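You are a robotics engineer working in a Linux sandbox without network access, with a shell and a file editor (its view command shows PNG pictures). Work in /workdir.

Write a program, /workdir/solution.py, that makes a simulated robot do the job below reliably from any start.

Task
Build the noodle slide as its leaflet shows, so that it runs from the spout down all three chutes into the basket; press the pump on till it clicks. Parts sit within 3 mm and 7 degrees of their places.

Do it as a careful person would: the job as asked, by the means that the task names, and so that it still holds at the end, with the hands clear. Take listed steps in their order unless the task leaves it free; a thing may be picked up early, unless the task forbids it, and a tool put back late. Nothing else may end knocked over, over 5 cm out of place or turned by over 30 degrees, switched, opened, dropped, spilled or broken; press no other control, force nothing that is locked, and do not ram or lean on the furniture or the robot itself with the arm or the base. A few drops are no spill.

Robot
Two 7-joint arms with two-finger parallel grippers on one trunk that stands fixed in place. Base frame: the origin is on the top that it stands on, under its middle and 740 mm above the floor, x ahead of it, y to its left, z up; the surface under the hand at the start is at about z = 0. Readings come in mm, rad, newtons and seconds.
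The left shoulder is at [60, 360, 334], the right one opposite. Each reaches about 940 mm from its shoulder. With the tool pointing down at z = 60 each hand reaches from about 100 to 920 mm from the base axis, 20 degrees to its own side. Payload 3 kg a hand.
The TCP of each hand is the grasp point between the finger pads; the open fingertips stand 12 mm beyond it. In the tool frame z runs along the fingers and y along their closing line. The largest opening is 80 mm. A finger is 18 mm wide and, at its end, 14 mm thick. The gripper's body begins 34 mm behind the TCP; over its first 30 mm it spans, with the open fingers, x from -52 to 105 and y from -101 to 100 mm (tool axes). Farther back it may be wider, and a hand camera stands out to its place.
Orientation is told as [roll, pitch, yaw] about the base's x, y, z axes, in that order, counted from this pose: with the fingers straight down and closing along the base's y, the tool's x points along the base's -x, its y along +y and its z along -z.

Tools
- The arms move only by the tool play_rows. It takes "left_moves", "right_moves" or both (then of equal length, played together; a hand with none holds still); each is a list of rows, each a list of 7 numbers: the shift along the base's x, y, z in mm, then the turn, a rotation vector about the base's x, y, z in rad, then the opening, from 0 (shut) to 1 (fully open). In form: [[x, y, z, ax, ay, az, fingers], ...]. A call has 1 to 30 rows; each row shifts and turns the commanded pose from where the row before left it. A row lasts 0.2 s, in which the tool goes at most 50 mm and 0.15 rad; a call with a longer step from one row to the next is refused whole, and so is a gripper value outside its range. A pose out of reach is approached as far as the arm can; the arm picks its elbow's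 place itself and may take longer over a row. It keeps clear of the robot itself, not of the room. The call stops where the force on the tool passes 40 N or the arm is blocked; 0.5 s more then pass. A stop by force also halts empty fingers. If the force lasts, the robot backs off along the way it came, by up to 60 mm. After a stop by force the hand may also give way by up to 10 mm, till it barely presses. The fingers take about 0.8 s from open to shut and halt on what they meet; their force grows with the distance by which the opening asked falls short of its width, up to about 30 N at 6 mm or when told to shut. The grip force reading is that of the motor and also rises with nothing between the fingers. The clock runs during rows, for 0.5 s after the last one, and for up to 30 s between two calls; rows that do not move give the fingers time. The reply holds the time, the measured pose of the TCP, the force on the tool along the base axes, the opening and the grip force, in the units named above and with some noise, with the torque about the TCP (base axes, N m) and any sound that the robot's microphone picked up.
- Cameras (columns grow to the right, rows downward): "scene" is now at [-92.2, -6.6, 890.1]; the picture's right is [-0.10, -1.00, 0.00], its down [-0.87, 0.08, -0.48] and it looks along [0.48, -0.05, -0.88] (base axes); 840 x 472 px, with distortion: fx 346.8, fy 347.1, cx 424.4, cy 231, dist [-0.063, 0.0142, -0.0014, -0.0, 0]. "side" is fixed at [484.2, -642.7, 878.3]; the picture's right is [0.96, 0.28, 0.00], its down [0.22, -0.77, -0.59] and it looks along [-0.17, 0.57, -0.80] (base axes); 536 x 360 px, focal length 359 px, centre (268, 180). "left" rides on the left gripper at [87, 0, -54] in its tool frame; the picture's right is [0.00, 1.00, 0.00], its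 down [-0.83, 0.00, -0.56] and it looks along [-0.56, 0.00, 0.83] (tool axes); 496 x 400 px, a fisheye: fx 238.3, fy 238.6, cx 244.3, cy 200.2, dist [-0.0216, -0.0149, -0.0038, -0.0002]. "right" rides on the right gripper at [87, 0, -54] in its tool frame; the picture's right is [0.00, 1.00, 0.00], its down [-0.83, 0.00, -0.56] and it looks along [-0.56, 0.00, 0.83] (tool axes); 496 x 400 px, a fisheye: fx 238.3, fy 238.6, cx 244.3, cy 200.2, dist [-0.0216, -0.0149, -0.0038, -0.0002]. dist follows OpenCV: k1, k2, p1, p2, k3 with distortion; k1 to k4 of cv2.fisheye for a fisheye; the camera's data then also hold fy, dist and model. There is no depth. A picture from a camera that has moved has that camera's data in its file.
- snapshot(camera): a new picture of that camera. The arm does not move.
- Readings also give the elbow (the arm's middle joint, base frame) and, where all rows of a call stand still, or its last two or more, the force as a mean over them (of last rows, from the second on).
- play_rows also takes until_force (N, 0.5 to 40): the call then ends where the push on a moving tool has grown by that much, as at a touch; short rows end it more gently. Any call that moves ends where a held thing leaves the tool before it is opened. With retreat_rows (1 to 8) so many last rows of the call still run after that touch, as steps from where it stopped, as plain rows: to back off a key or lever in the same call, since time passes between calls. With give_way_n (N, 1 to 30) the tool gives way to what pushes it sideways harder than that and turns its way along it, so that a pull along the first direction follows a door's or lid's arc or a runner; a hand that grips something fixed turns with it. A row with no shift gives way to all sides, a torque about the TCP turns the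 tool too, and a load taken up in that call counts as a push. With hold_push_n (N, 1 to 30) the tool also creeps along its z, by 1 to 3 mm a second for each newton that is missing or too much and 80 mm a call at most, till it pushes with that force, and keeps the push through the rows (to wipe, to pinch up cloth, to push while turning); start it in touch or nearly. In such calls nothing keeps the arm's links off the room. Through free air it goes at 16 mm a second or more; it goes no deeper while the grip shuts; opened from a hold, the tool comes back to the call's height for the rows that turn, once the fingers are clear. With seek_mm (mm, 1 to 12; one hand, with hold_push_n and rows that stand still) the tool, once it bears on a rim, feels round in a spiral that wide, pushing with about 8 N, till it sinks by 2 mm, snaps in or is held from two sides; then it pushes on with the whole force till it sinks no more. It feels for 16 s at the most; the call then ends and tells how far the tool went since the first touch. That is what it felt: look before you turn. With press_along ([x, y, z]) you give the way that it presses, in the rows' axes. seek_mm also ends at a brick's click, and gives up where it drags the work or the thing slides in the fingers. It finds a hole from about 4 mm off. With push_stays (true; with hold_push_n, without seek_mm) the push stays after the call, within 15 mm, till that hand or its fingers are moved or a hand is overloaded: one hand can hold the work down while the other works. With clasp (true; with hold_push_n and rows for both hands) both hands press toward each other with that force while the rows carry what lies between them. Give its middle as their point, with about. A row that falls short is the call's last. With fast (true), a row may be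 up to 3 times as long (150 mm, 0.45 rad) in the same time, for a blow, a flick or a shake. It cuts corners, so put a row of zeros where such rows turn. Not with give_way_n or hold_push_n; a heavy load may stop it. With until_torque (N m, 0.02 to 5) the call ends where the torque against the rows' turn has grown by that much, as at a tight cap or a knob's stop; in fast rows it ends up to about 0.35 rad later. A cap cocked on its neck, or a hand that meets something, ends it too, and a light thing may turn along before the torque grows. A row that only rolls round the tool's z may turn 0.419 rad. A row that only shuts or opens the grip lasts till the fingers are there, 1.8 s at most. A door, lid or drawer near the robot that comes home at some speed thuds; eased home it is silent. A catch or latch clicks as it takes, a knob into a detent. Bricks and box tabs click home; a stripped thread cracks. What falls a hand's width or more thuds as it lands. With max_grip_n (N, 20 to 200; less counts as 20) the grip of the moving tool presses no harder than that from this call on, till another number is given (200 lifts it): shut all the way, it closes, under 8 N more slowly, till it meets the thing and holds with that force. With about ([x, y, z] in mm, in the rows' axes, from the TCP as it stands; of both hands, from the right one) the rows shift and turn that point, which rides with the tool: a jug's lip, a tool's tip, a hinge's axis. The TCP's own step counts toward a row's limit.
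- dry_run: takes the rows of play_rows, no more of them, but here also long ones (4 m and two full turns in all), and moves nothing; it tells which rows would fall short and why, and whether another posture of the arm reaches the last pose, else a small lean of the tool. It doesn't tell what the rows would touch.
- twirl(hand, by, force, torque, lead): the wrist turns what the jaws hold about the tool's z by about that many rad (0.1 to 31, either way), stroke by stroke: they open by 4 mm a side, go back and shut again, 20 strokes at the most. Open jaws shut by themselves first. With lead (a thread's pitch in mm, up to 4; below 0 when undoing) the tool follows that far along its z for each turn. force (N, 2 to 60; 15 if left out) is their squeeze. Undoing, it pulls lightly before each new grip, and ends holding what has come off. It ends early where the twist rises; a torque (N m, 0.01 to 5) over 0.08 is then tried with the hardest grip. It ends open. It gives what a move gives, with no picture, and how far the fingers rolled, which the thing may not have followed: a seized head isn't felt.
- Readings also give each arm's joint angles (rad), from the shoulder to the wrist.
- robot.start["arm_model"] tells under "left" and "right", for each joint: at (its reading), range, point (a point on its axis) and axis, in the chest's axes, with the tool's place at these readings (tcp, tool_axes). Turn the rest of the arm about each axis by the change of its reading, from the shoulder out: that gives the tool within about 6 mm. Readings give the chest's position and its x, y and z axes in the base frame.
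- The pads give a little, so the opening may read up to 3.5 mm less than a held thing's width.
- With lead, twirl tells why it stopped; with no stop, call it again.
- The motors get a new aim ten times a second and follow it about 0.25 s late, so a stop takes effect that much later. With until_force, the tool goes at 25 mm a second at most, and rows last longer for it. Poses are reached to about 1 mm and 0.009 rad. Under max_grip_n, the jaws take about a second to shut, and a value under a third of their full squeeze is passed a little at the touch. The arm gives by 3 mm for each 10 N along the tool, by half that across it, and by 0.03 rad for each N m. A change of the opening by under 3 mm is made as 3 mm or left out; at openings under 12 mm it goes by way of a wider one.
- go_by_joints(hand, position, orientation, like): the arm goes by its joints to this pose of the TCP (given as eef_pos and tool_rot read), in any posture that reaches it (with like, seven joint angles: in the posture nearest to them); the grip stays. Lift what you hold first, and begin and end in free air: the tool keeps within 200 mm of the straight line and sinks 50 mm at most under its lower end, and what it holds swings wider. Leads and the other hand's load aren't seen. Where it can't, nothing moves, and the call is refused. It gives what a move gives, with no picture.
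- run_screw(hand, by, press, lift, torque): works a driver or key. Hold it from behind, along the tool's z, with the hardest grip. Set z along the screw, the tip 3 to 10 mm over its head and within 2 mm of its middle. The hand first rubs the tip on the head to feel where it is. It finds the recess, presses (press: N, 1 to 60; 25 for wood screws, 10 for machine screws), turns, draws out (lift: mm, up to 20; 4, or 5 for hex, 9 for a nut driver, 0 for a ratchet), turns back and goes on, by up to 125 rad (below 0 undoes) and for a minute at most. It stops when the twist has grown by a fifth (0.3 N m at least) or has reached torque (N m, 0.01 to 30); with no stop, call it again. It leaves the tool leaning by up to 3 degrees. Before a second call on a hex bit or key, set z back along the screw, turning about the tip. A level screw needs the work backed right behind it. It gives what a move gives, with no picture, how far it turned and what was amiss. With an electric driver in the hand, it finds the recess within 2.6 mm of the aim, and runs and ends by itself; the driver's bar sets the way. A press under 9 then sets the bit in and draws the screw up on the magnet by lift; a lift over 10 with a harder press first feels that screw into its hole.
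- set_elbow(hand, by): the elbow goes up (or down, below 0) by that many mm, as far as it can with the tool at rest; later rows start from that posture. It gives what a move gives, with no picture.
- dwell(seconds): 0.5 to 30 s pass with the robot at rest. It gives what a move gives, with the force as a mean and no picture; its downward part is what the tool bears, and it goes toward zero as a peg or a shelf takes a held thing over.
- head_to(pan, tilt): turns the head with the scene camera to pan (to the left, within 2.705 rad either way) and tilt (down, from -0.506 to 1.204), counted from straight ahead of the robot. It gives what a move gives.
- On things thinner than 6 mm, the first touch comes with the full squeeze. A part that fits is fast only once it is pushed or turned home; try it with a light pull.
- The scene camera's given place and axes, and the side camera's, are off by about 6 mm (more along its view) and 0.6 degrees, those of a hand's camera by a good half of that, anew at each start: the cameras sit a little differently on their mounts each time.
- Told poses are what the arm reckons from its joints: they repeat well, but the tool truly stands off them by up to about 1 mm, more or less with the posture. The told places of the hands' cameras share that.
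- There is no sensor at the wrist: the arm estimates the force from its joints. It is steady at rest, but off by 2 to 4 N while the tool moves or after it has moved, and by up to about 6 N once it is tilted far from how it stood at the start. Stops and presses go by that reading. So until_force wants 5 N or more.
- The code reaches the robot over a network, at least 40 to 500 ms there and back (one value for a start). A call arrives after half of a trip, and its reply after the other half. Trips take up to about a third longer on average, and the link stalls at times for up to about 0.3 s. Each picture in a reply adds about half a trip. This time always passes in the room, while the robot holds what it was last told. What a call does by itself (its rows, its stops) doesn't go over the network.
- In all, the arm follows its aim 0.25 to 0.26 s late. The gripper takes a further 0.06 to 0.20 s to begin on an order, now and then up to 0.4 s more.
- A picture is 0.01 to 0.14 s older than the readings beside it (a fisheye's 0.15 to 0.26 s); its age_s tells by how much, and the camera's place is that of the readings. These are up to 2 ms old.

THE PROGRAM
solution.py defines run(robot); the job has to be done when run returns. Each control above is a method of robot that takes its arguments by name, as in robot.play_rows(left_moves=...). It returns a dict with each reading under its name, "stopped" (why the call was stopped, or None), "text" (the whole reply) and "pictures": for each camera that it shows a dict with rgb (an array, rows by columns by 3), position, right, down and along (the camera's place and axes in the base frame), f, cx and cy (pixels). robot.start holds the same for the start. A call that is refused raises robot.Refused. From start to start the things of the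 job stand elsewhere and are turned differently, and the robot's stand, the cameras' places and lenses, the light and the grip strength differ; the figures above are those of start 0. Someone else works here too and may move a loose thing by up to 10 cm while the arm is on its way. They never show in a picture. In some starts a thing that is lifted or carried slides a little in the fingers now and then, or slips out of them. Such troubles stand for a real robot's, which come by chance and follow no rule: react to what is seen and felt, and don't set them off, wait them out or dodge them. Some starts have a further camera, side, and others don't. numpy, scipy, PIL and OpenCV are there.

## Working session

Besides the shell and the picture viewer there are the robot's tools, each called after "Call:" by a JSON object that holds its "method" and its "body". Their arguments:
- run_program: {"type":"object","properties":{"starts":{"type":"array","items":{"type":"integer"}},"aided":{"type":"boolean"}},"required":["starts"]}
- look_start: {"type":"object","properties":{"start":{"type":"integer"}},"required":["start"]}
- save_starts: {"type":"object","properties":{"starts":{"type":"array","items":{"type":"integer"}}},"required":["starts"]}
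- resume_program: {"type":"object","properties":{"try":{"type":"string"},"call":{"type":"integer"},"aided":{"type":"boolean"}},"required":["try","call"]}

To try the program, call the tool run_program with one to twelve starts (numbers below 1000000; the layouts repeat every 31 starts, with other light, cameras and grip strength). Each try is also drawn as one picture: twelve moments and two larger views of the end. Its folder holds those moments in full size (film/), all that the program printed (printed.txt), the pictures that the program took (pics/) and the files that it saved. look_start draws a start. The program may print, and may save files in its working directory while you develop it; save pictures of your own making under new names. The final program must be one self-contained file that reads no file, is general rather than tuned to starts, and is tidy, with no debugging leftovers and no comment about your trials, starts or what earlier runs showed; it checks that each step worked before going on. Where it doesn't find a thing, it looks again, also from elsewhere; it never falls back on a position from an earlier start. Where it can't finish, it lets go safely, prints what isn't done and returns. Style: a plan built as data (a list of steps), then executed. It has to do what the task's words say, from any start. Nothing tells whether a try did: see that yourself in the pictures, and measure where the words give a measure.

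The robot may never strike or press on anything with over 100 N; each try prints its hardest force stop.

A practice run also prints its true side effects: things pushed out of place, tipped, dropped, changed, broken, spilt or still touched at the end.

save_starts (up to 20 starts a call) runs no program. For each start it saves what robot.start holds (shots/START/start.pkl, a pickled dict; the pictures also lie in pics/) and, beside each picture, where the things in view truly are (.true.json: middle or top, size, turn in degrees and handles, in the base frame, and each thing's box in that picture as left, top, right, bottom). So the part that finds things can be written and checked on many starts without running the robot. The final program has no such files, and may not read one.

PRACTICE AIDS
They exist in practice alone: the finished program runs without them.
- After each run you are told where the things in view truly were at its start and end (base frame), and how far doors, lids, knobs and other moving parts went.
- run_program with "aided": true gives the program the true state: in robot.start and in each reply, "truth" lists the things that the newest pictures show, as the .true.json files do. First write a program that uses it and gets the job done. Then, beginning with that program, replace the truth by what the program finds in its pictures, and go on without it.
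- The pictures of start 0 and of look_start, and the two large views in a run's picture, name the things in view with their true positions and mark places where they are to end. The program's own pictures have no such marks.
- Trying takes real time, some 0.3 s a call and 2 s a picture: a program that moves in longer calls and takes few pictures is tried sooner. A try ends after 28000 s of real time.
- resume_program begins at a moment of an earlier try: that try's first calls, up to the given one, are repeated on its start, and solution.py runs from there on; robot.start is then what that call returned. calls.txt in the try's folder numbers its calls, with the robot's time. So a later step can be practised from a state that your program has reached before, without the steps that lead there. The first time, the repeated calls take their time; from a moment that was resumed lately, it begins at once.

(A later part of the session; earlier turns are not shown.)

Call:
{"method": "run_program", "body": {"starts": [270,271,272,273,274,275]}}

```text
start 270: the program ran to its end; ended at 1445 s after 568 calls; force stops 0; side effects: none; picture: runs/056_start270/film.png
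truly, at the start (base frame, mm): noodle slide basin middle [343.0, -7.0, 25.0], turned -89.0 degrees; bamboo joint middle [157.0, -263.0, 15.0], turned 93.0 degrees; bamboo chute middle [238.0, 255.0, 32.0], turned -134.0 degrees; bamboo joint middle [376.0, -489.0, 15.0], turned 176.0 degrees; bamboo joint middle [247.0, -412.0, 36.0], turned 87.0 degrees; bamboo chute middle [366.0, 266.0, 32.0], turned -92.0 degrees; bamboo joint middle [494.0, -241.0, 36.0], turned 157.0 degrees; bamboo joint middle [243.0, -187.0, 36.0], turned -11.0 degrees; bamboo joint middle [288.0, -323.0, 36.0], turned -65.0 degrees; bamboo chute middle [539.0, 266.0, 25.0], turned -178.0 degrees; noodle basket middle [394.0, -217.0, 33.0], turned -115.0 degrees; spring onion dish middle [458.0, -320.0, 25.0], turned 156.0 degrees; riser pipe middle [465.0, -405.0, 85.0], turned -90.0 degrees; water spout middle [513.0, 412.0, 26.0], turned 30.0 degrees; water pump middle [398.0, -397.0, 28.0], turned -172.0 degrees; noodle slide leaflet middle [648.0, -19.0, 133.0], turned -87.0 degrees
truly, at the end (base frame, mm): noodle slide basin middle [343.0, -7.0, 25.0], turned -89.0 degrees; bamboo joint middle [413.0, -8.0, 148.0], turned 92.0 degrees; bamboo chute middle [362.0, -96.0, 144.0], turned -179.0 degrees; bamboo joint middle [413.0, -8.0, 106.0], turned -88.0 degrees; bamboo joint middle [413.0, -8.0, 64.0], turned -179.0 degrees; bamboo chute middle [273.0, -46.0, 102.0], turned 90.0 degrees; bamboo joint middle [361.0, -96.0, 64.0], turned -88.0 degrees; bamboo joint middle [273.0, -45.0, 64.0], turned 1.0 degrees; bamboo joint middle [362.0, -96.0, 106.0], turned -88.0 degrees; bamboo chute middle [413.0, -8.0, 186.0], turned -88.0 degrees; noodle basket middle [280.0, 68.0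, 29.0], turned -114.0 degrees; spring onion dish middle [350.0, 23.0, 53.0], turned -90.0 degrees; riser pipe middle [411.0, 102.0, 158.0], turned 0.0 degrees; water spout middle [411.0, 84.0, 239.0], turned -90.0 degrees; water pump middle [411.0, 102.0, 66.0], turned 91.0 degrees
fit pump (black post): the pump is not where it was
fit spout (black post): the left hand was stopped in row 12 (left hand): the held thing left the tool; the commanded pose is now the measured one
fit spout (black post): the spout is not in the fingers as it should be
fit spout (black post): the spout is not in the fingers as it should be
fit spout (black post): the spout is not in the fingers as it should be
fit spout (black post): the spout is not in the fingers as it should be
The slide is built.

start 271: the program ran to its end; ended at 1157 s after 488 calls; force stops 0; side effects: none; picture: runs/056_start271/film.png
truly, at the start (base frame, mm): noodle slide basin middle [343.0, 194.0, 25.0], turned -91.0 degrees; bamboo joint middle [166.0, -56.0, 15.0], turned -90.0 degrees; bamboo chute middle [160.0, 489.0, 20.0], turned 134.0 degrees; bamboo joint middle [151.0, -208.0, 15.0], turned 88.0 degrees; bamboo joint middle [230.0, -158.0, 36.0], turned 81.0 degrees; bamboo chute middle [344.0, 530.0, 32.0], turned -114.0 degrees; bamboo joint middle [386.0, -218.0, 36.0], turned 139.0 degrees; bamboo joint middle [481.0, -156.0, 36.0], turned 127.0 degrees; bamboo joint middle [546.0, -252.0, 15.0], turned -91.0 degrees; bamboo chute middle [395.0, 388.0, 32.0], turned 1.0 degrees; noodle basket middle [465.0, -31.0, 33.0], turned -2.0 degrees; spring onion dish middle [349.0, -109.0, 25.0], turned 54.0 degrees; riser pipe middle [464.0, -224.0, 85.0], turned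 -94.0 degrees; water spout middle [477.0, 590.0, 26.0], turned 177.0 degrees; water pump middle [302.0, -255.0, 28.0], turned -59.0 degrees; noodle slide leaflet middle [650.0, 175.0, 133.0], turned -87.0 degrees
truly, at the end (base frame, mm): noodle slide basin middle [343.0, 194.0, 25.0], turned -91.0 degrees; bamboo joint middle [413.0, 190.0, 64.0], turned 180.0 degrees; bamboo chute middle [413.0, 192.0, 186.0], turned -89.0 degrees; bamboo joint middle [413.0, 191.0, 106.0], turned -180.0 degrees; bamboo joint middle [273.0, 158.0, 64.0], turned 89.0 degrees; bamboo chute middle [360.0, 104.0, 144.0], turned 179.0 degrees; bamboo joint middle [359.0, 104.0, 106.0], turned 179.0 degrees; bamboo joint middle [359.0, 104.0, 64.0], turned 89.0 degrees; bamboo joint middle [413.0, 191.0, 148.0], turned -179.0 degrees; bamboo chute middle [272.0, 156.0, 102.0], turned 89.0 degrees; noodle basket middle [283.0, 271.0, 29.0], turned 77.0 degrees; spring onion dish middle [351.0, 224.0, 53.0], turned 88.0 degrees; riser pipe middle [415.0, 301.0, 158.0], turned -2.0 degrees; water spout middle [414.0, 283.0, 239.0], turned -92.0 degrees; water pump middle [415.0, 301.0, 66.0], turned 179.0 degrees
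fit pump (black post): the pump is not where it was
The slide is built.

start 272: the program ran to its end; ended at 1170 s after 474 calls; force stops 0; side effects: none; picture: runs/056_start272/film.png
truly, at the start (base frame, mm): noodle slide basin middle [345.0, 200.0, 25.0], turned -92.0 degrees; bamboo joint middle [159.0, -134.0, 15.0], turned 90.0 degrees; bamboo chute middle [226.0, 450.0, 32.0], turned 30.0 degrees; bamboo joint middle [161.0, -276.0, 15.0], turned 127.0 degrees; bamboo joint middle [449.0, -132.0, 36.0], turned 140.0 degrees; bamboo chute middle [232.0, 611.0, 32.0], turned -152.0 degrees; bamboo joint middle [165.0, -181.0, 15.0], turned -95.0 degrees; bamboo joint middle [383.0, 41.0, 28.0], turned 5.0 degrees; bamboo joint middle [547.0, -236.0, 15.0], turned -91.0 degrees; bamboo chute middle [466.0, 530.0, 32.0], turned 5.0 degrees; noodle basket middle [455.0, -35.0, 33.0], turned -90.0 degrees; spring onion dish middle [308.0, -182.0, 25.0], turned 102.0 degrees; riser pipe middle [465.0, -205.0, 85.0], turned -90.0 degrees; water spout middle [450.0, 419.0, 26.0], turned -54.0 degrees; water pump middle [416.0, -236.0, 28.0], turned -125.0 degrees; noodle slide leaflet middle [638.0, 255.0, 133.0], turned -84.0 degrees
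truly, at the end (base frame, mm): noodle slide basin middle [345.0, 200.0, 25.0], turned -92.0 degrees; bamboo joint middle [415.0, 196.0, 148.0], turned -1.0 degrees; bamboo chute middle [416.0, 197.0, 186.0], turned -92.0 degrees; bamboo joint middle [415.0, 196.0, 64.0], turned 89.0 degrees; bamboo joint middle [274.0, 165.0, 64.0], turned 178.0 degrees; bamboo chute middle [362.0, 110.0, 144.0], turned 179.0 degrees; bamboo joint middle [415.0, 196.0, 106.0], turned 179.0 degrees; bamboo joint middle [360.0, 110.0, 64.0], turned -91.0 degrees; bamboo joint middle [361.0, 110.0, 106.0], turned 179.0 degrees; bamboo chute middle [274.0, 164.0, 102.0], turned 89.0 degrees; noodle basket middle [285.0, 278.0, 29.0], turned -36.0 degrees; spring onion dish middle [354.0, 230.0, 53.0], turned 180.0 degrees; riser pipe middle [418.0, 306.0, 158.0], turned 0.0 degrees; water spout middle [418.0, 288.0, 239.0], turned -91.0 degrees; water pump middle [418.0, 306.0, 66.0], turned 178.0 degrees
fit pump (black post): the pump is not where it was
fit pump (black post): the pump has slipped out of the fingers
The slide is built.

start 273: the program ran to its end; ended at 1213 s after 507 calls; force stops 0; side effects: none; picture: runs/056_start273/film.png
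truly, at the start (base frame, mm): noodle slide basin middle [321.0, 135.0, 25.0], turned -12.0 degrees; bamboo joint middle [303.0, -124.0, 36.0], turned 73.0 degrees; bamboo chute middle [220.0, 481.0, 32.0], turned -114.0 degrees; bamboo joint middle [171.0, 5.0, 15.0], turned -96.0 degrees; bamboo joint middle [323.0, -187.0, 36.0], turned 55.0 degrees; bamboo chute middle [396.0, 382.0, 32.0], turned -22.0 degrees; bamboo joint middle [333.0, -295.0, 36.0], turned -153.0 degrees; bamboo joint middle [246.0, -163.0, 36.0], turned 10.0 degrees; bamboo joint middle [555.0, -198.0, 15.0], turned -90.0 degrees; bamboo chute middle [479.0, 566.0, 32.0], turned -84.0 degrees; noodle basket middle [466.0, -75.0, 33.0], turned 171.0 degrees; spring onion dish middle [370.0, -72.0, 25.0], turned 87.0 degrees; riser pipe middle [465.0, -255.0, 85.0], turned -90.0 degrees; water spout middle [391.0, 543.0, 27.0], turned -32.0 degrees; water pump middle [396.0, -193.0, 28.0], turned -92.0 degrees; noodle slide leaflet middle [655.0, 147.0, 133.0], turned -92.0 degrees
truly, at the end (base frame, mm): noodle slide basin middle [321.0, 135.0, 25.0], turned -12.0 degrees; bamboo joint middle [343.0, 59.0, 64.0], turned 77.0 degrees; bamboo chute middle [413.0, 134.0, 144.0], turned -101.0 degrees; bamboo joint middle [338.0, 203.0, 148.0], turned -101.0 degrees; bamboo joint middle [413.0, 133.0, 106.0], turned 79.0 degrees; bamboo chute middle [343.0, 59.0, 102.0], turned 167.0 degrees; bamboo joint middle [338.0, 203.0, 64.0], turned -101.0 degrees; bamboo joint middle [413.0, 133.0, 64.0], turned 79.0 degrees; bamboo joint middle [338.0, 203.0, 106.0], turned -11.0 degrees; bamboo chute middle [338.0, 203.0, 186.0], turned -10.0 degrees; noodle basket middle [233.0, 91.0,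 29.0], turned -104.0 degrees; spring onion dish middle [293.0, 149.0, 53.0], turned 78.0 degrees; riser pipe middle [230.0, 226.0, 158.0], turned -10.0 degrees; water spout middle [247.0, 223.0, 239.0], turned -10.0 degrees; water pump middle [230.0, 226.0, 66.0], turned 79.0 degrees
fit basket (ring): the basket is not where it was
fit pump (black post): the pump is not where it was
fit spout (black post): the spout has slipped out of the fingers
The slide is built.

start 274: the program ran to its end; ended at 1064 s after 426 calls; force stops 0; side effects: none; picture: runs/056_start274/film.png
truly, at the start (base frame, mm): noodle slide basin middle [291.0, 150.0, 25.0], turned -91.0 degrees; bamboo joint middle [171.0, -186.0, 36.0], turned -139.0 degrees; bamboo chute middle [140.0, 484.0, 29.0], turned 6.0 degrees; bamboo joint middle [202.0, -287.0, 36.0], turned 164.0 degrees; bamboo joint middle [271.0, -274.0, 36.0], turned -17.0 degrees; bamboo chute middle [311.0, 425.0, 32.0], turned -88.0 degrees; bamboo joint middle [152.0, -243.0, 36.0], turned -18.0 degrees; bamboo joint middle [187.0, -33.0, 36.0], turned 65.0 degrees; bamboo joint middle [323.0, -283.0, 36.0], turned -8.0 degrees; bamboo chute middle [444.0, 434.0, 32.0], turned -87.0 degrees; noodle basket middle [430.0, -92.0, 33.0], turned 171.0 degrees; spring onion dish middle [331.0, -102.0, 25.0], turned 123.0 degrees; riser pipe middle [415.0, -255.0, 85.0], turned -90.0 degrees; water spout middle [308.0, 571.0, 26.0], turned 148.0 degrees; water pump middle [411.0, -192.0, 28.0], turned 97.0 degrees; noodle slide leaflet middle [604.0, 164.0, 133.0], turned -87.0 degrees
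truly, at the end (base frame, mm): noodle slide basin middle [291.0, 150.0, 25.0], turned -91.0 degrees; bamboo joint middle [308.0, 60.0, 64.0], turned 178.0 degrees; bamboo chute middle [361.0, 147.0, 186.0], turned -92.0 degrees; bamboo joint middle [361.0, 146.0, 148.0], turned 88.0 degrees; bamboo joint middle [361.0, 146.0, 64.0], turned -1.0 degrees; bamboo chute middle [221.0, 112.0, 102.0], turned 88.0 degrees; bamboo joint middle [308.0, 60.0, 106.0], turned -91.0 degrees; bamboo joint middle [221.0, 113.0, 64.0], turned 88.0 degrees; bamboo joint middle [361.0, 147.0, 106.0], turned -91.0 degrees; bamboo chute middle [308.0, 60.0, 144.0], turned 179.0 degrees; noodle basket middle [231.0, 227.0, 29.0], turned -18.0 degrees; spring onion dish middle [300.0, 180.0, 53.0], turned -180.0 degrees; riser pipe middle [363.0, 257.0, 158.0], turned -1.0 degrees; water spout middle [363.0, 239.0, 239.0], turned -91.0 degrees; water pump middle [363.0, 257.0, 66.0], turned -1.0 degrees
fit pump (black post): the pump is not where it was
The slide is built.

start 275: the program ran to its end; ended at 883 s after 385 calls; force stops 0; side effects: none; picture: runs/056_start275/film.png
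truly, at the start (base frame, mm): noodle slide basin middle [349.0, 105.0, 25.0], turned -91.0 degrees; bamboo joint middle [372.0, -57.0, 27.0], turned 12.0 degrees; bamboo chute middle [227.0, 475.0, 32.0], turned -89.0 degrees; bamboo joint middle [491.0, -212.0, 36.0], turned 20.0 degrees; bamboo joint middle [334.0, -234.0, 36.0], turned -2.0 degrees; bamboo chute middle [353.0, 390.0, 32.0], turned -89.0 degrees; bamboo joint middle [347.0, -133.0, 36.0], turned 163.0 degrees; bamboo joint middle [267.0, -214.0, 36.0], turned 108.0 degrees; bamboo joint middle [232.0, -332.0, 36.0], turned -62.0 degrees; bamboo chute middle [453.0, 391.0, 32.0], turned -89.0 degrees; noodle basket middle [322.0, -337.0, 33.0], turned -82.0 degrees; spring onion dish middle [495.0, -132.0, 25.0], turned -98.0 degrees; riser pipe middle [465.0, -305.0, 85.0], turned -90.0 degrees; water spout middle [499.0, 532.0, 26.0], turned 48.0 degrees; water pump middle [531.0, -294.0, 20.0], turned -78.0 degrees; noodle slide leaflet middle [635.0, 126.0, 133.0], turned -90.0 degrees
truly, at the end (base frame, mm): noodle slide basin middle [349.0, 105.0, 25.0], turned -91.0 degrees; bamboo joint middle [419.0, 101.0, 148.0], turned -2.0 degrees; bamboo chute middle [420.0, 102.0, 186.0], turned -92.0 degrees; bamboo joint middle [419.0, 101.0, 64.0], turned -1.0 degrees; bamboo joint middle [365.0, 14.0, 106.0], turned -1.0 degrees; bamboo chute middle [279.0, 68.0, 102.0], turned 88.0 degrees; bamboo joint middle [279.0, 68.0, 64.0], turned 179.0 degrees; bamboo joint middle [365.0, 14.0, 64.0], turned 179.0 degrees; bamboo joint middle [419.0, 101.0, 106.0], turned -1.0 degrees; bamboo chute middle [365.0, 14.0, 144.0], turned 179.0 degrees; noodle basket middle [288.0, 181.0, 29.0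], turned -16.0 degrees; spring onion dish middle [358.0, 134.0, 53.0], turned -91.0 degrees; riser pipe middle [421.0, 211.0, 158.0], turned -2.0 degrees; water spout middle [421.0, 193.0, 239.0], turned -91.0 degrees; water pump middle [421.0, 211.0, 66.0], turned -1.0 degrees
The slide is built.
```

```bash
cd /workdir && md5sum solution.py tmp/final_055.py && wc -l solution.py && ls runs | tail -20 && ls runs/056_start270 && cat chk.py | head -80
```

```text
dd7ccc3f6ba2dff221b7cafc878986b4  solution.py
dd7ccc3f6ba2dff221b7cafc878986b4  tmp/final_055.py
2633 solution.py
049_start254
050_start254
051_start254
052_start252
053_start247
054_start257
055_start261
055_start262
055_start264
055_start265
055_start266
055_start267
055_start268
055_start269
056_start270
056_start271
056_start272
056_start273
056_start274
056_start275
calls.txt
film
film.png
pics
printed.txt
solution.py
"""Measures reported end poses against the places in the basin's frame. Rows: basin; then kind x y z yaw."""
import sys, numpy as np
P = {"b": (-108, 70), "r": (-30, 8), "1": (37.5, -70), "2": (90, 17.5), "3": (2.5, 70), "o": (-76, -62)}
# kind: [(x, y, z, heading or None, period)]
T = {"j": [(*P["1"], 64, 0, 90), (*P["2"], 64, 0, 90), (*P["2"], 106, 0, 90), (*P["3"], 64, 0, 90), (*P["3"], 106, 0, 90), (*P["3"], 148, 0, 90)],
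     "c": [(P["1"][0] + .9, P["1"][1], 102, 180, 360), (P["2"][0], P["2"][1] + .9, 144, -90, 360), (P["3"][0] - .9, P["3"][1], 186, 0, 360)],
     "b": [(*P["o"], 29, None, 0)], "d": [(*P["r"], 53, 0, 90)], "r": [(*P["b"], 158, 0, 90)],
     "s": [(P["b"][0] + 17.5, P["b"][1], 239, 0, 360)], "p": [(*P["b"], 66, 0, 90)]}
for line in open(sys.argv[1]):
    name, basin, *rows = [r.split() for r in line.split(";")]
    bx, by, ba = map(float, basin); a = np.radians(ba); used = set(); wd = wa = (0, "")
    for k, *v in rows:
        x, y, z, yaw = map(float, v)
        p = np.array([np.cos(a) * (x - bx) + np.sin(a) * (y - by), -np.sin(a) * (x - bx) + np.cos(a) * (y - by), z])
        i = int(np.argmin([np.linalg.norm(p - t[:3]) for t in T[k]])); t = T[k][i]; used.add((k, i))
        wd = max(wd, (round(float(np.linalg.norm(p - t[:3])), 1), k))
        if t[3] is not None: wa = max(wa, (abs((yaw - ba - t[3] + t[4] / 2) % t[4] - t[4] / 2), k))
    print(name[0], "places filled", len(used), "of 14; worst mm", wd, "worst deg", wa)
```

View /workdir/runs/056_start270/film.png

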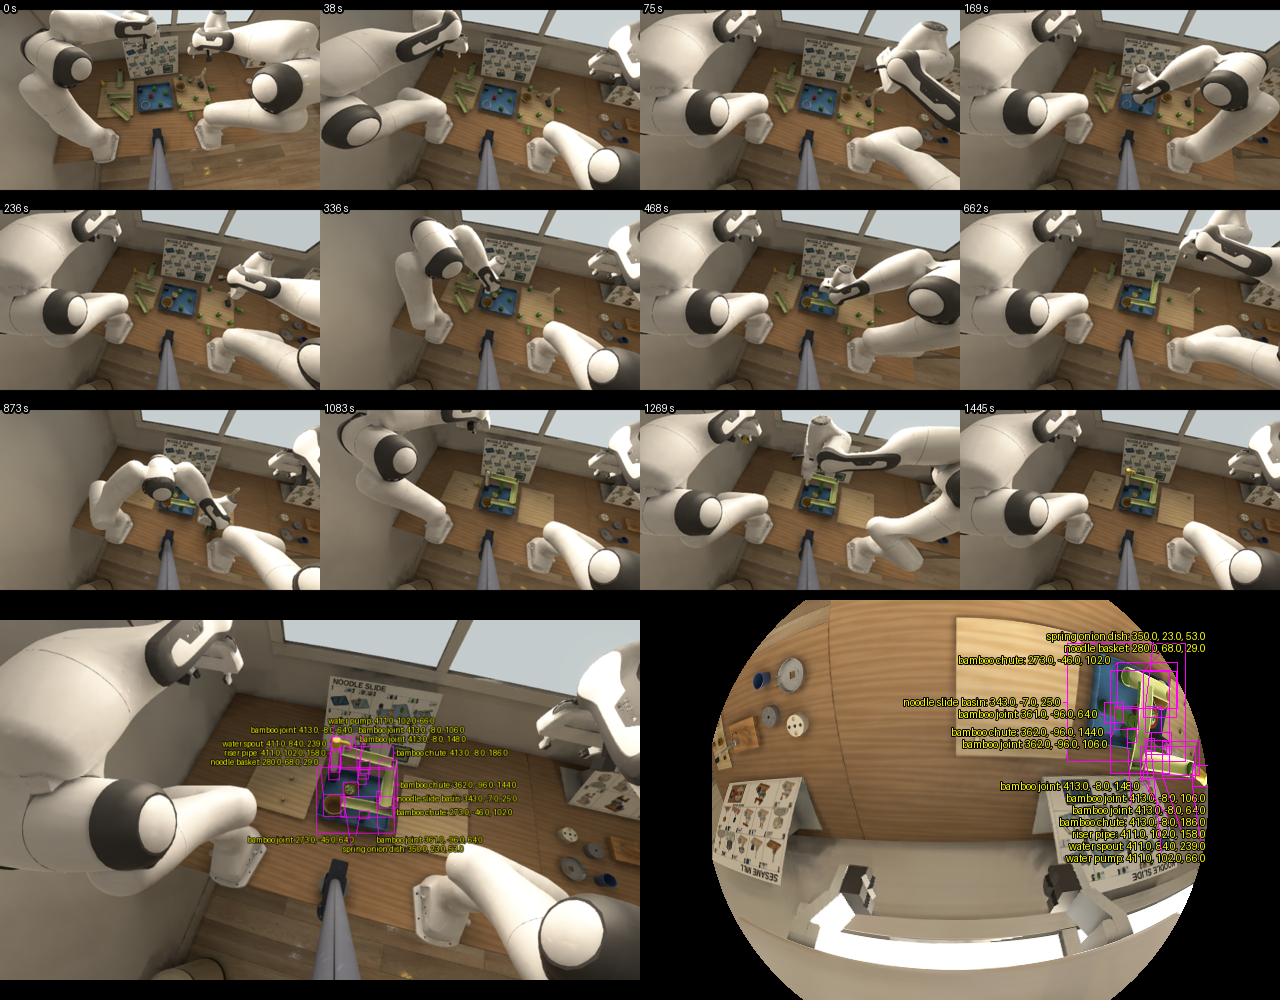

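View /workdir/runs/056_start271/film.png

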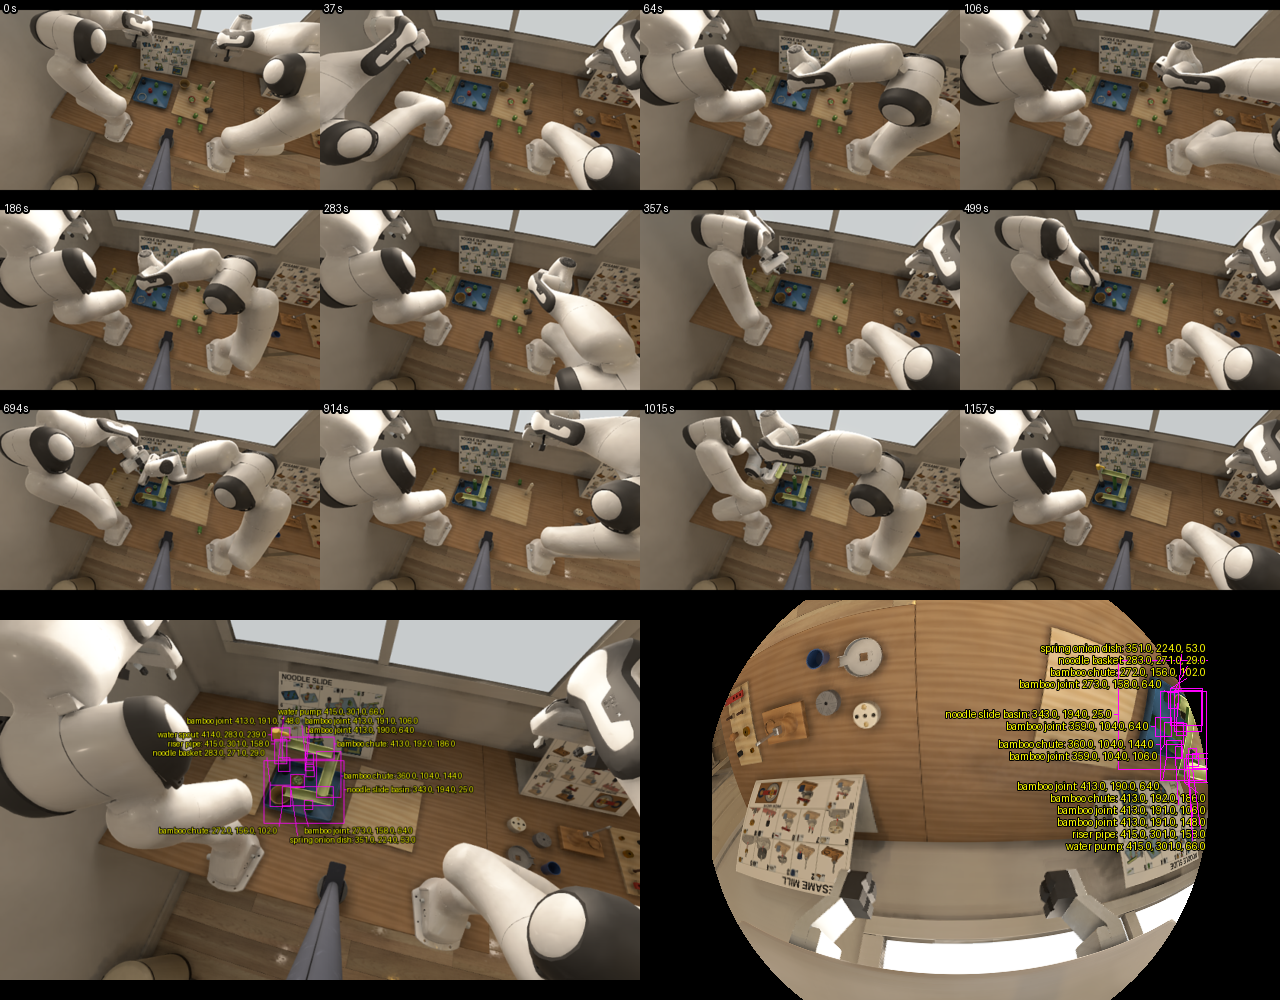

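View /workdir/runs/056_start272/film.png

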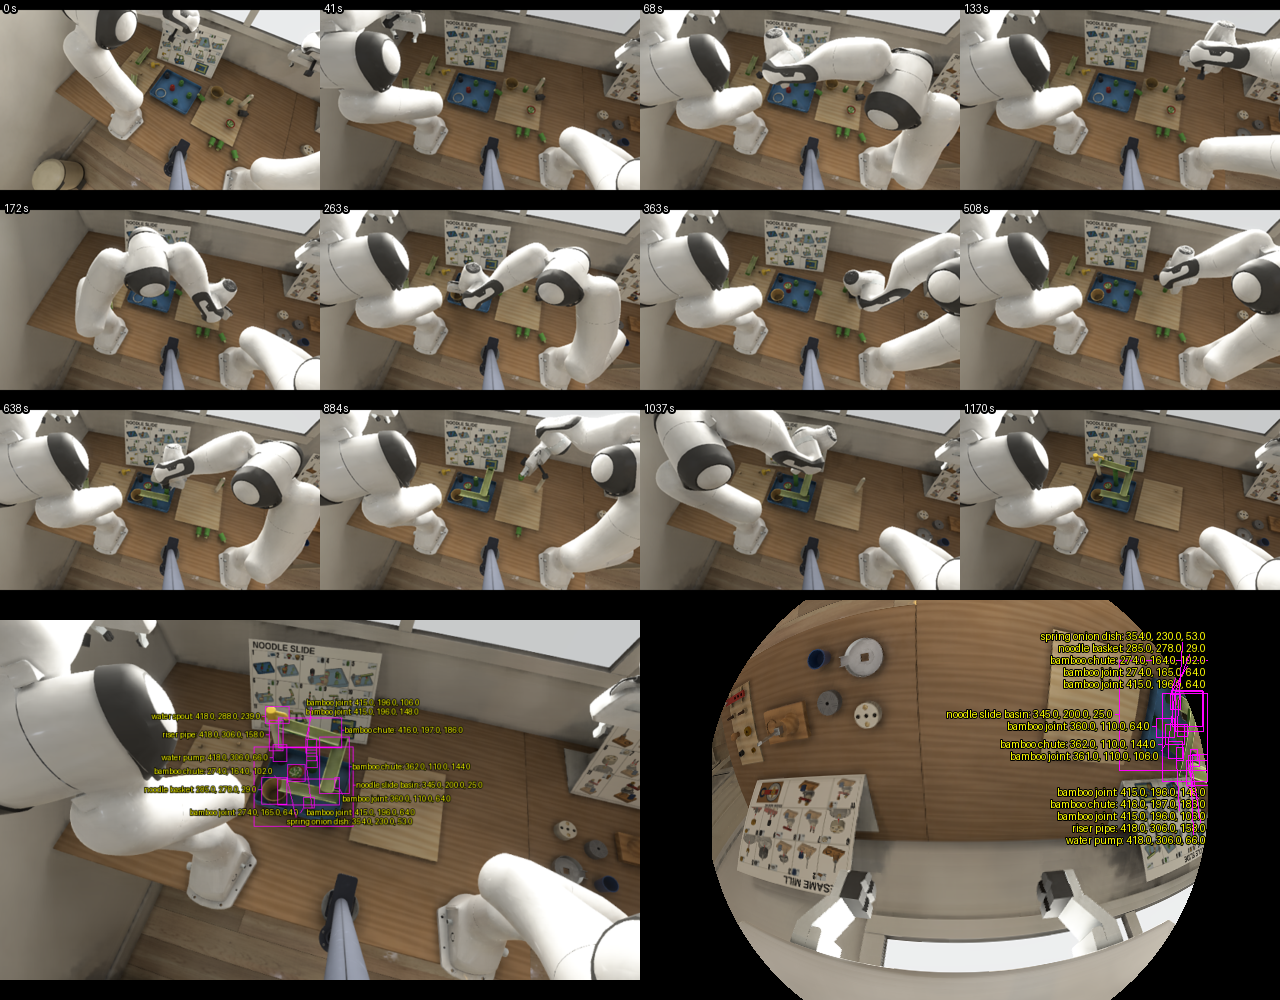

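View /workdir/runs/056_start273/film.png

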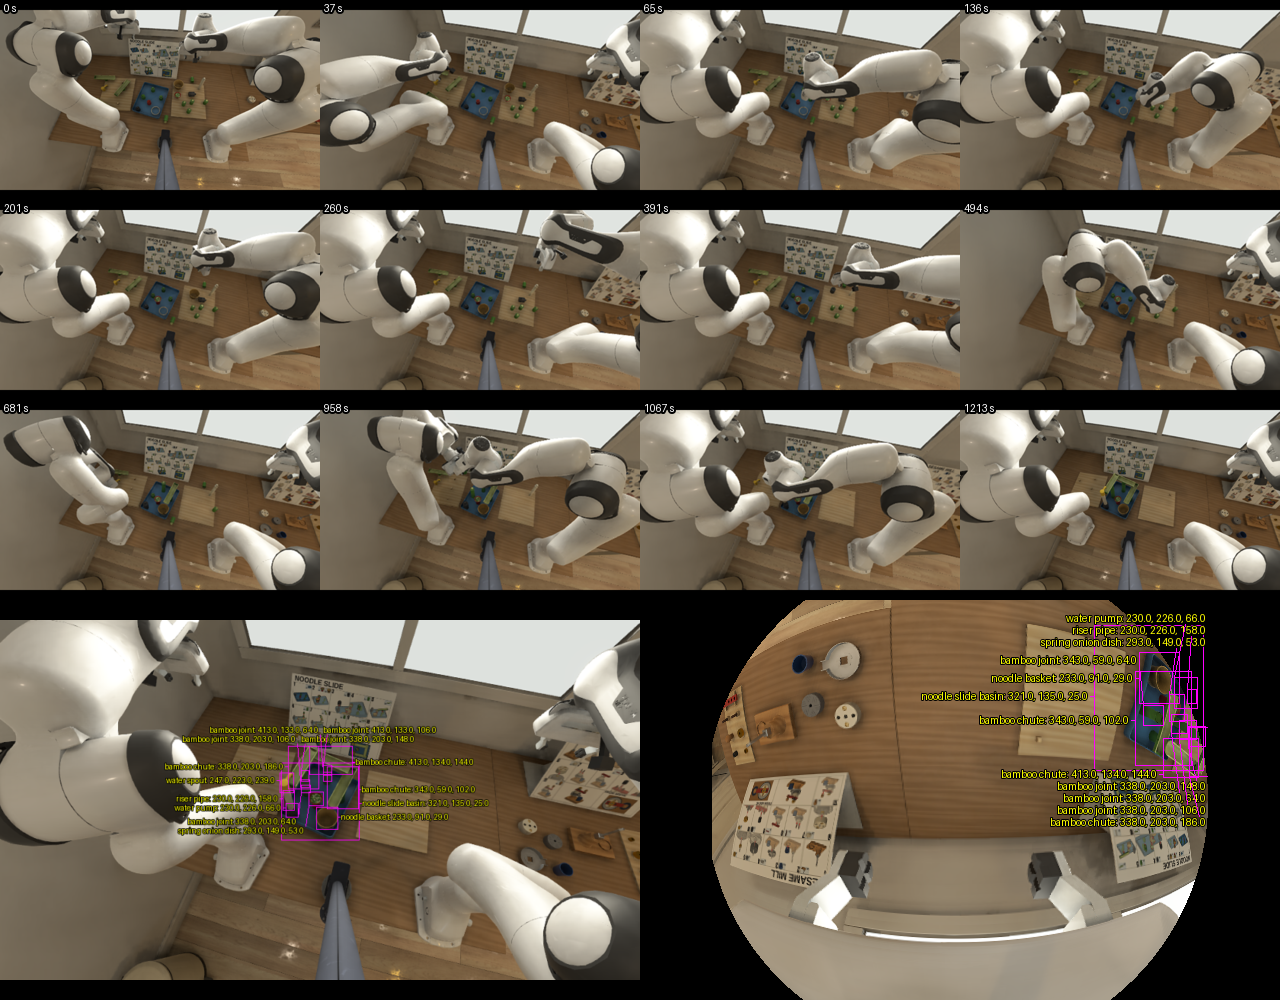

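View /workdir/runs/056_start274/film.png

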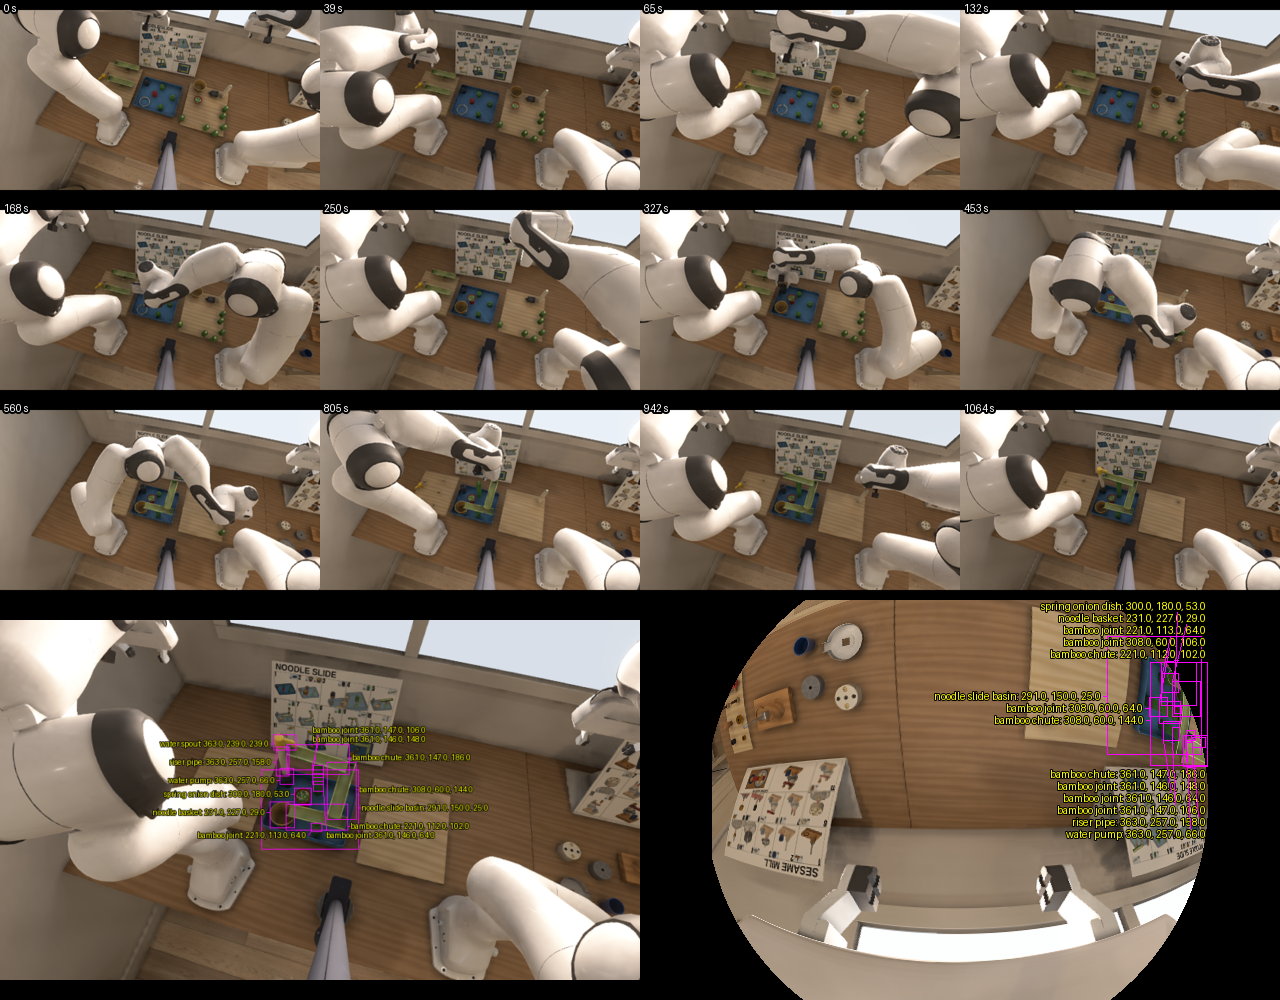

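View /workdir/runs/056_start275/film.png

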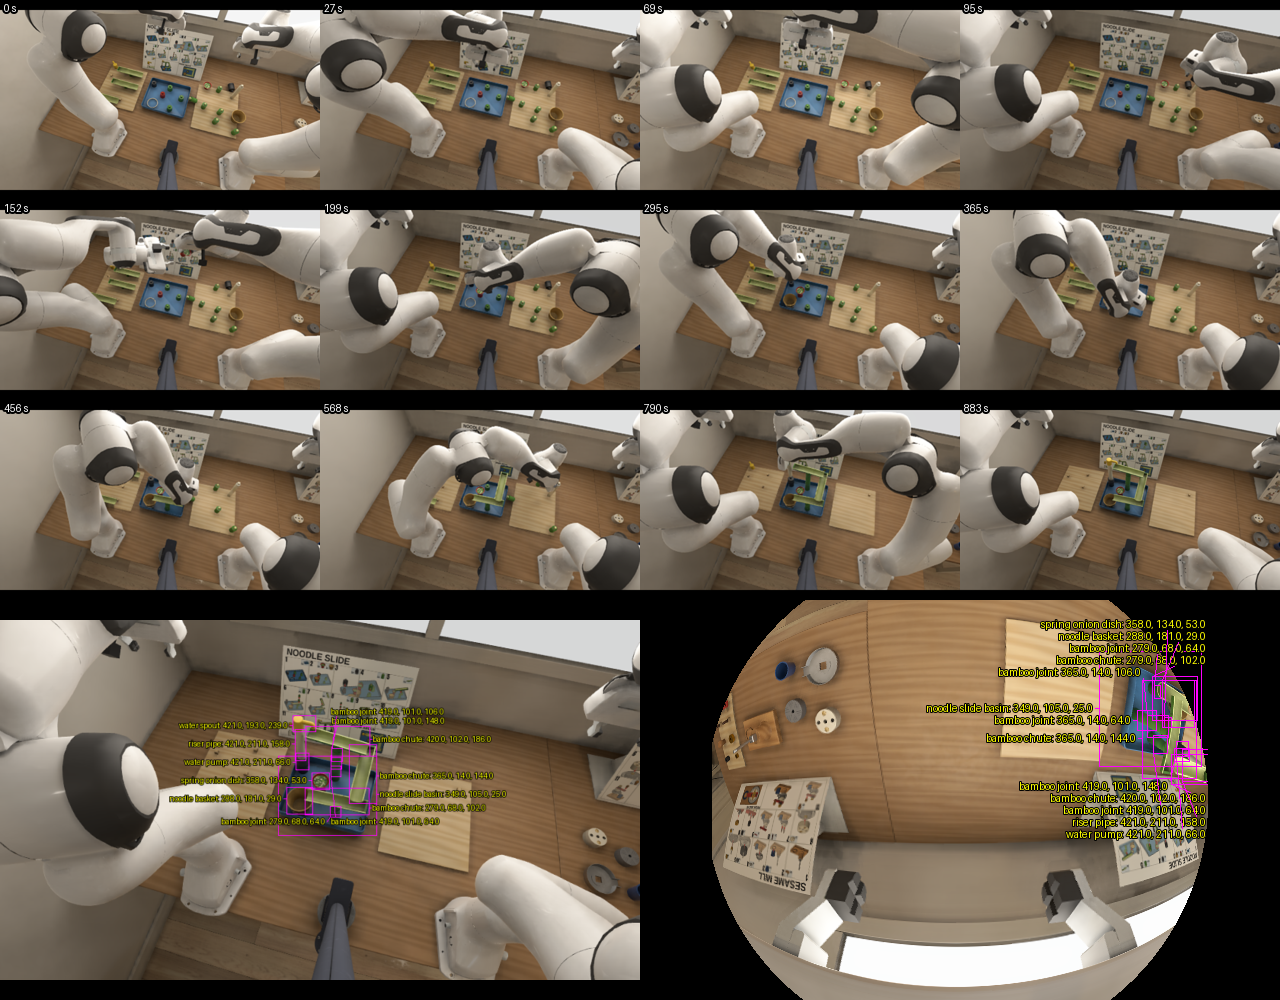

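```bash
cd /workdir && for d in runs/055_* runs/056_*; do echo "== $d $(md5sum < $d/solution.py | cut -c1-8)"; cat $d/printed.txt | cut -c1-170; ls $d/film | tr '\n' ' '; echo; done; python chk.py tmp/e55.txt
```

```text
== runs/055_start261 dd7ccc3f
fit pump (black post): the pump is not where it was
fit joint (third green post): the right hand was stopped in row 7 (right hand): the held thing left the tool; the commanded pose is now the measured one
The slide is built.
00_0s.png 01_40s.png 02_76s.png 03_137s.png 04_204s.png 05_288s.png 06_411s.png 07_565s.png 08_785s.png 09_918s.png 10_1082s.png 11_1218s.png 
== runs/055_start262 dd7ccc3f
fit pump (black post): the pump is not where it was
fit chute (first green post): the chute is not where it was
fit joint (second green post): the left hand was stopped in row 8 (left hand): the held thing left the tool; the commanded pose is now the measured one
fit joint (second green post): the joint has slipped out of the fingers
fit chute (third green post): the chute has slipped out of the fingers
The slide is built.
00_0s.png 01_38s.png 02_65s.png 03_138s.png 04_202s.png 05_290s.png 06_361s.png 07_520s.png 08_720s.png 09_940s.png 10_1046s.png 11_1204s.png 
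== runs/055_start264 dd7ccc3f
fit basket (ring): the right hand was stopped in row 7 (right hand): the held thing left the tool; the commanded pose is now the measured one
fit pump (black post): the pump is not where it was
fit joint (third green post): the joint is not where it was
fit chute (third green post): the chute has slipped out of the fingers
fit spout (black post): the spout has slipped out of the fingers
The slide is built.
00_0s.png 01_41s.png 02_83s.png 03_148s.png 04_212s.png 05_310s.png 06_443s.png 07_615s.png 08_861s.png 09_1012s.png 10_1188s.png 11_1325s.png 
== runs/055_start265 dd7ccc3f
fit pump (black post): the pump is not where it was
fit joint (first green post): the joint is not where it was
fit chute (third green post): the chute is not in its place
fit chute (third green post): the chute does not go onto its peg
The slide is built.
00_0s.png 01_38s.png 02_76s.png 03_98s.png 04_196s.png 05_278s.png 06_398s.png 07_565s.png 08_779s.png 09_927s.png 10_1091s.png 11_1244s.png 
== runs/055_start266 dd7ccc3f
fit dish (red post): the fingers did not get hold of the dish
fit pump (black post): the pump is not where it was
fit joint (third green post): the right hand was stopped in row 30 (right hand): the held thing left the tool; the commanded pose is now the measured one
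fit joint (third green post): the fingers did not get hold of the joint
The slide is built.
00_0s.png 01_41s.png 02_70s.png 03_138s.png 04_206s.png 05_319s.png 06_402s.png 07_554s.png 08_770s.png 09_1011s.png 10_1120s.png 11_1286s.png 
== runs/055_start267 dd7ccc3f
fit dish (red post): the dish has slid in the fingers
fit pump (black post): the pump is not where it was
The slide is built.
00_0s.png 01_39s.png 02_68s.png 03_113s.png 04_172s.png 05_246s.png 06_309s.png 07_461s.png 08_583s.png 09_813s.png 10_954s.png 11_1111s.png 
== runs/055_start268 dd7ccc3f
fit pump (black post): the pump is not where it was
fit joint (first green post): the joint has slipped out of the fingers
fit joint (third green post): the joint is not where it was
fit riser (black post): the right hand was stopped in row 3 (right hand): the held thing left the tool; the commanded pose is now the measured one
The slide is built.
00_0s.png 01_39s.png 02_77s.png 03_138s.png 04_206s.png 05_304s.png 06_419s.png 07_579s.png 08_802s.png 09_948s.png 10_1122s.png 11_1274s.png 
== runs/055_start269 dd7ccc3f
fit pump (black post): the pump is not where it was
The slide is built.
00_0s.png 01_26s.png 02_70s.png 03_127s.png 04_163s.png 05_236s.png 06_297s.png 07_410s.png 08_513s.png 09_652s.png 10_894s.png 11_991s.png 
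== runs/056_start270 dd7ccc3f
fit pump (black post): the pump is not where it was
fit spout (black post): the left hand was stopped in row 12 (left hand): the held thing left the tool; the commanded pose is now the measured one
fit spout (black post): the spout is not in the fingers as it should be
fit spout (black post): the spout is not in the fingers as it should be
fit spout (black post): the spout is not in the fingers as it should be
fit spout (black post): the spout is not in the fingers as it should be
The slide is built.
00_0s.png 01_38s.png 02_75s.png 03_169s.png 04_236s.png 05_336s.png 06_468s.png 07_662s.png 08_873s.png 09_1083s.png 10_1269s.png 11_1445s.png 
== runs/056_start271 dd7ccc3f
fit pump (black post): the pump is not where it was
The slide is built.
00_0s.png 01_37s.png 02_64s.png 03_106s.png 04_186s.png 05_283s.png 06_357s.png 07_499s.png 08_694s.png 09_914s.png 10_1015s.png 11_1157s.png 
== runs/056_start272 dd7ccc3f
fit pump (black post): the pump is not where it was
fit pump (black post): the pump has slipped out of the fingers
The slide is built.
00_0s.png 01_41s.png 02_68s.png 03_133s.png 04_172s.png 05_263s.png 06_363s.png 07_508s.png 08_638s.png 09_884s.png 10_1037s.png 11_1170s.png 
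== runs/056_start273 dd7ccc3f
fit basket (ring): the basket is not where it was
fit pump (black post): the pump is not where it was
fit spout (black post): the spout has slipped out of the fingers
The slide is built.
00_0s.png 01_37s.png 02_65s.png 03_136s.png 04_201s.png 05_260s.png 06_391s.png 07_494s.png 08_681s.png 09_958s.png 10_1067s.png 11_1213s.png 
== runs/056_start274 dd7ccc3f
fit pump (black post): the pump is not where it was
The slide is built.
00_0s.png 01_39s.png 02_65s.png 03_132s.png 04_168s.png 05_250s.png 06_327s.png 07_453s.png 08_560s.png 09_805s.png 10_942s.png 11_1064s.png 
== runs/056_start275 dd7ccc3f
The slide is built.
00_0s.png 01_27s.png 02_69s.png 03_95s.png 04_152s.png 05_199s.png 06_295s.png 07_365s.png 08_456s.png 09_568s.png 10_790s.png 11_883s.png 
261 places filled 14 of 14; worst mm (1.0, 'r') worst deg (1.0, 's')
262 places filled 14 of 14; worst mm (0.9, 's') worst deg (1.0, 's')
264 places filled 14 of 14; worst mm (1.3, 'j') worst deg (2.0, 's')
265 places filled 14 of 14; worst mm (1.3, 's') worst deg (1.0, 's')
266 places filled 14 of 14; worst mm (0.9, 's') worst deg (2.0, 'c')
267 places filled 14 of 14; worst mm (1.6, 'c') worst deg (2.0, 's')
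268 places filled 14 of 14; worst mm (1.8, 'b') worst deg (2.0, 'j')
269 places filled 14 of 14; worst mm (1.7, 'j') worst deg (2.0, 'c')
```

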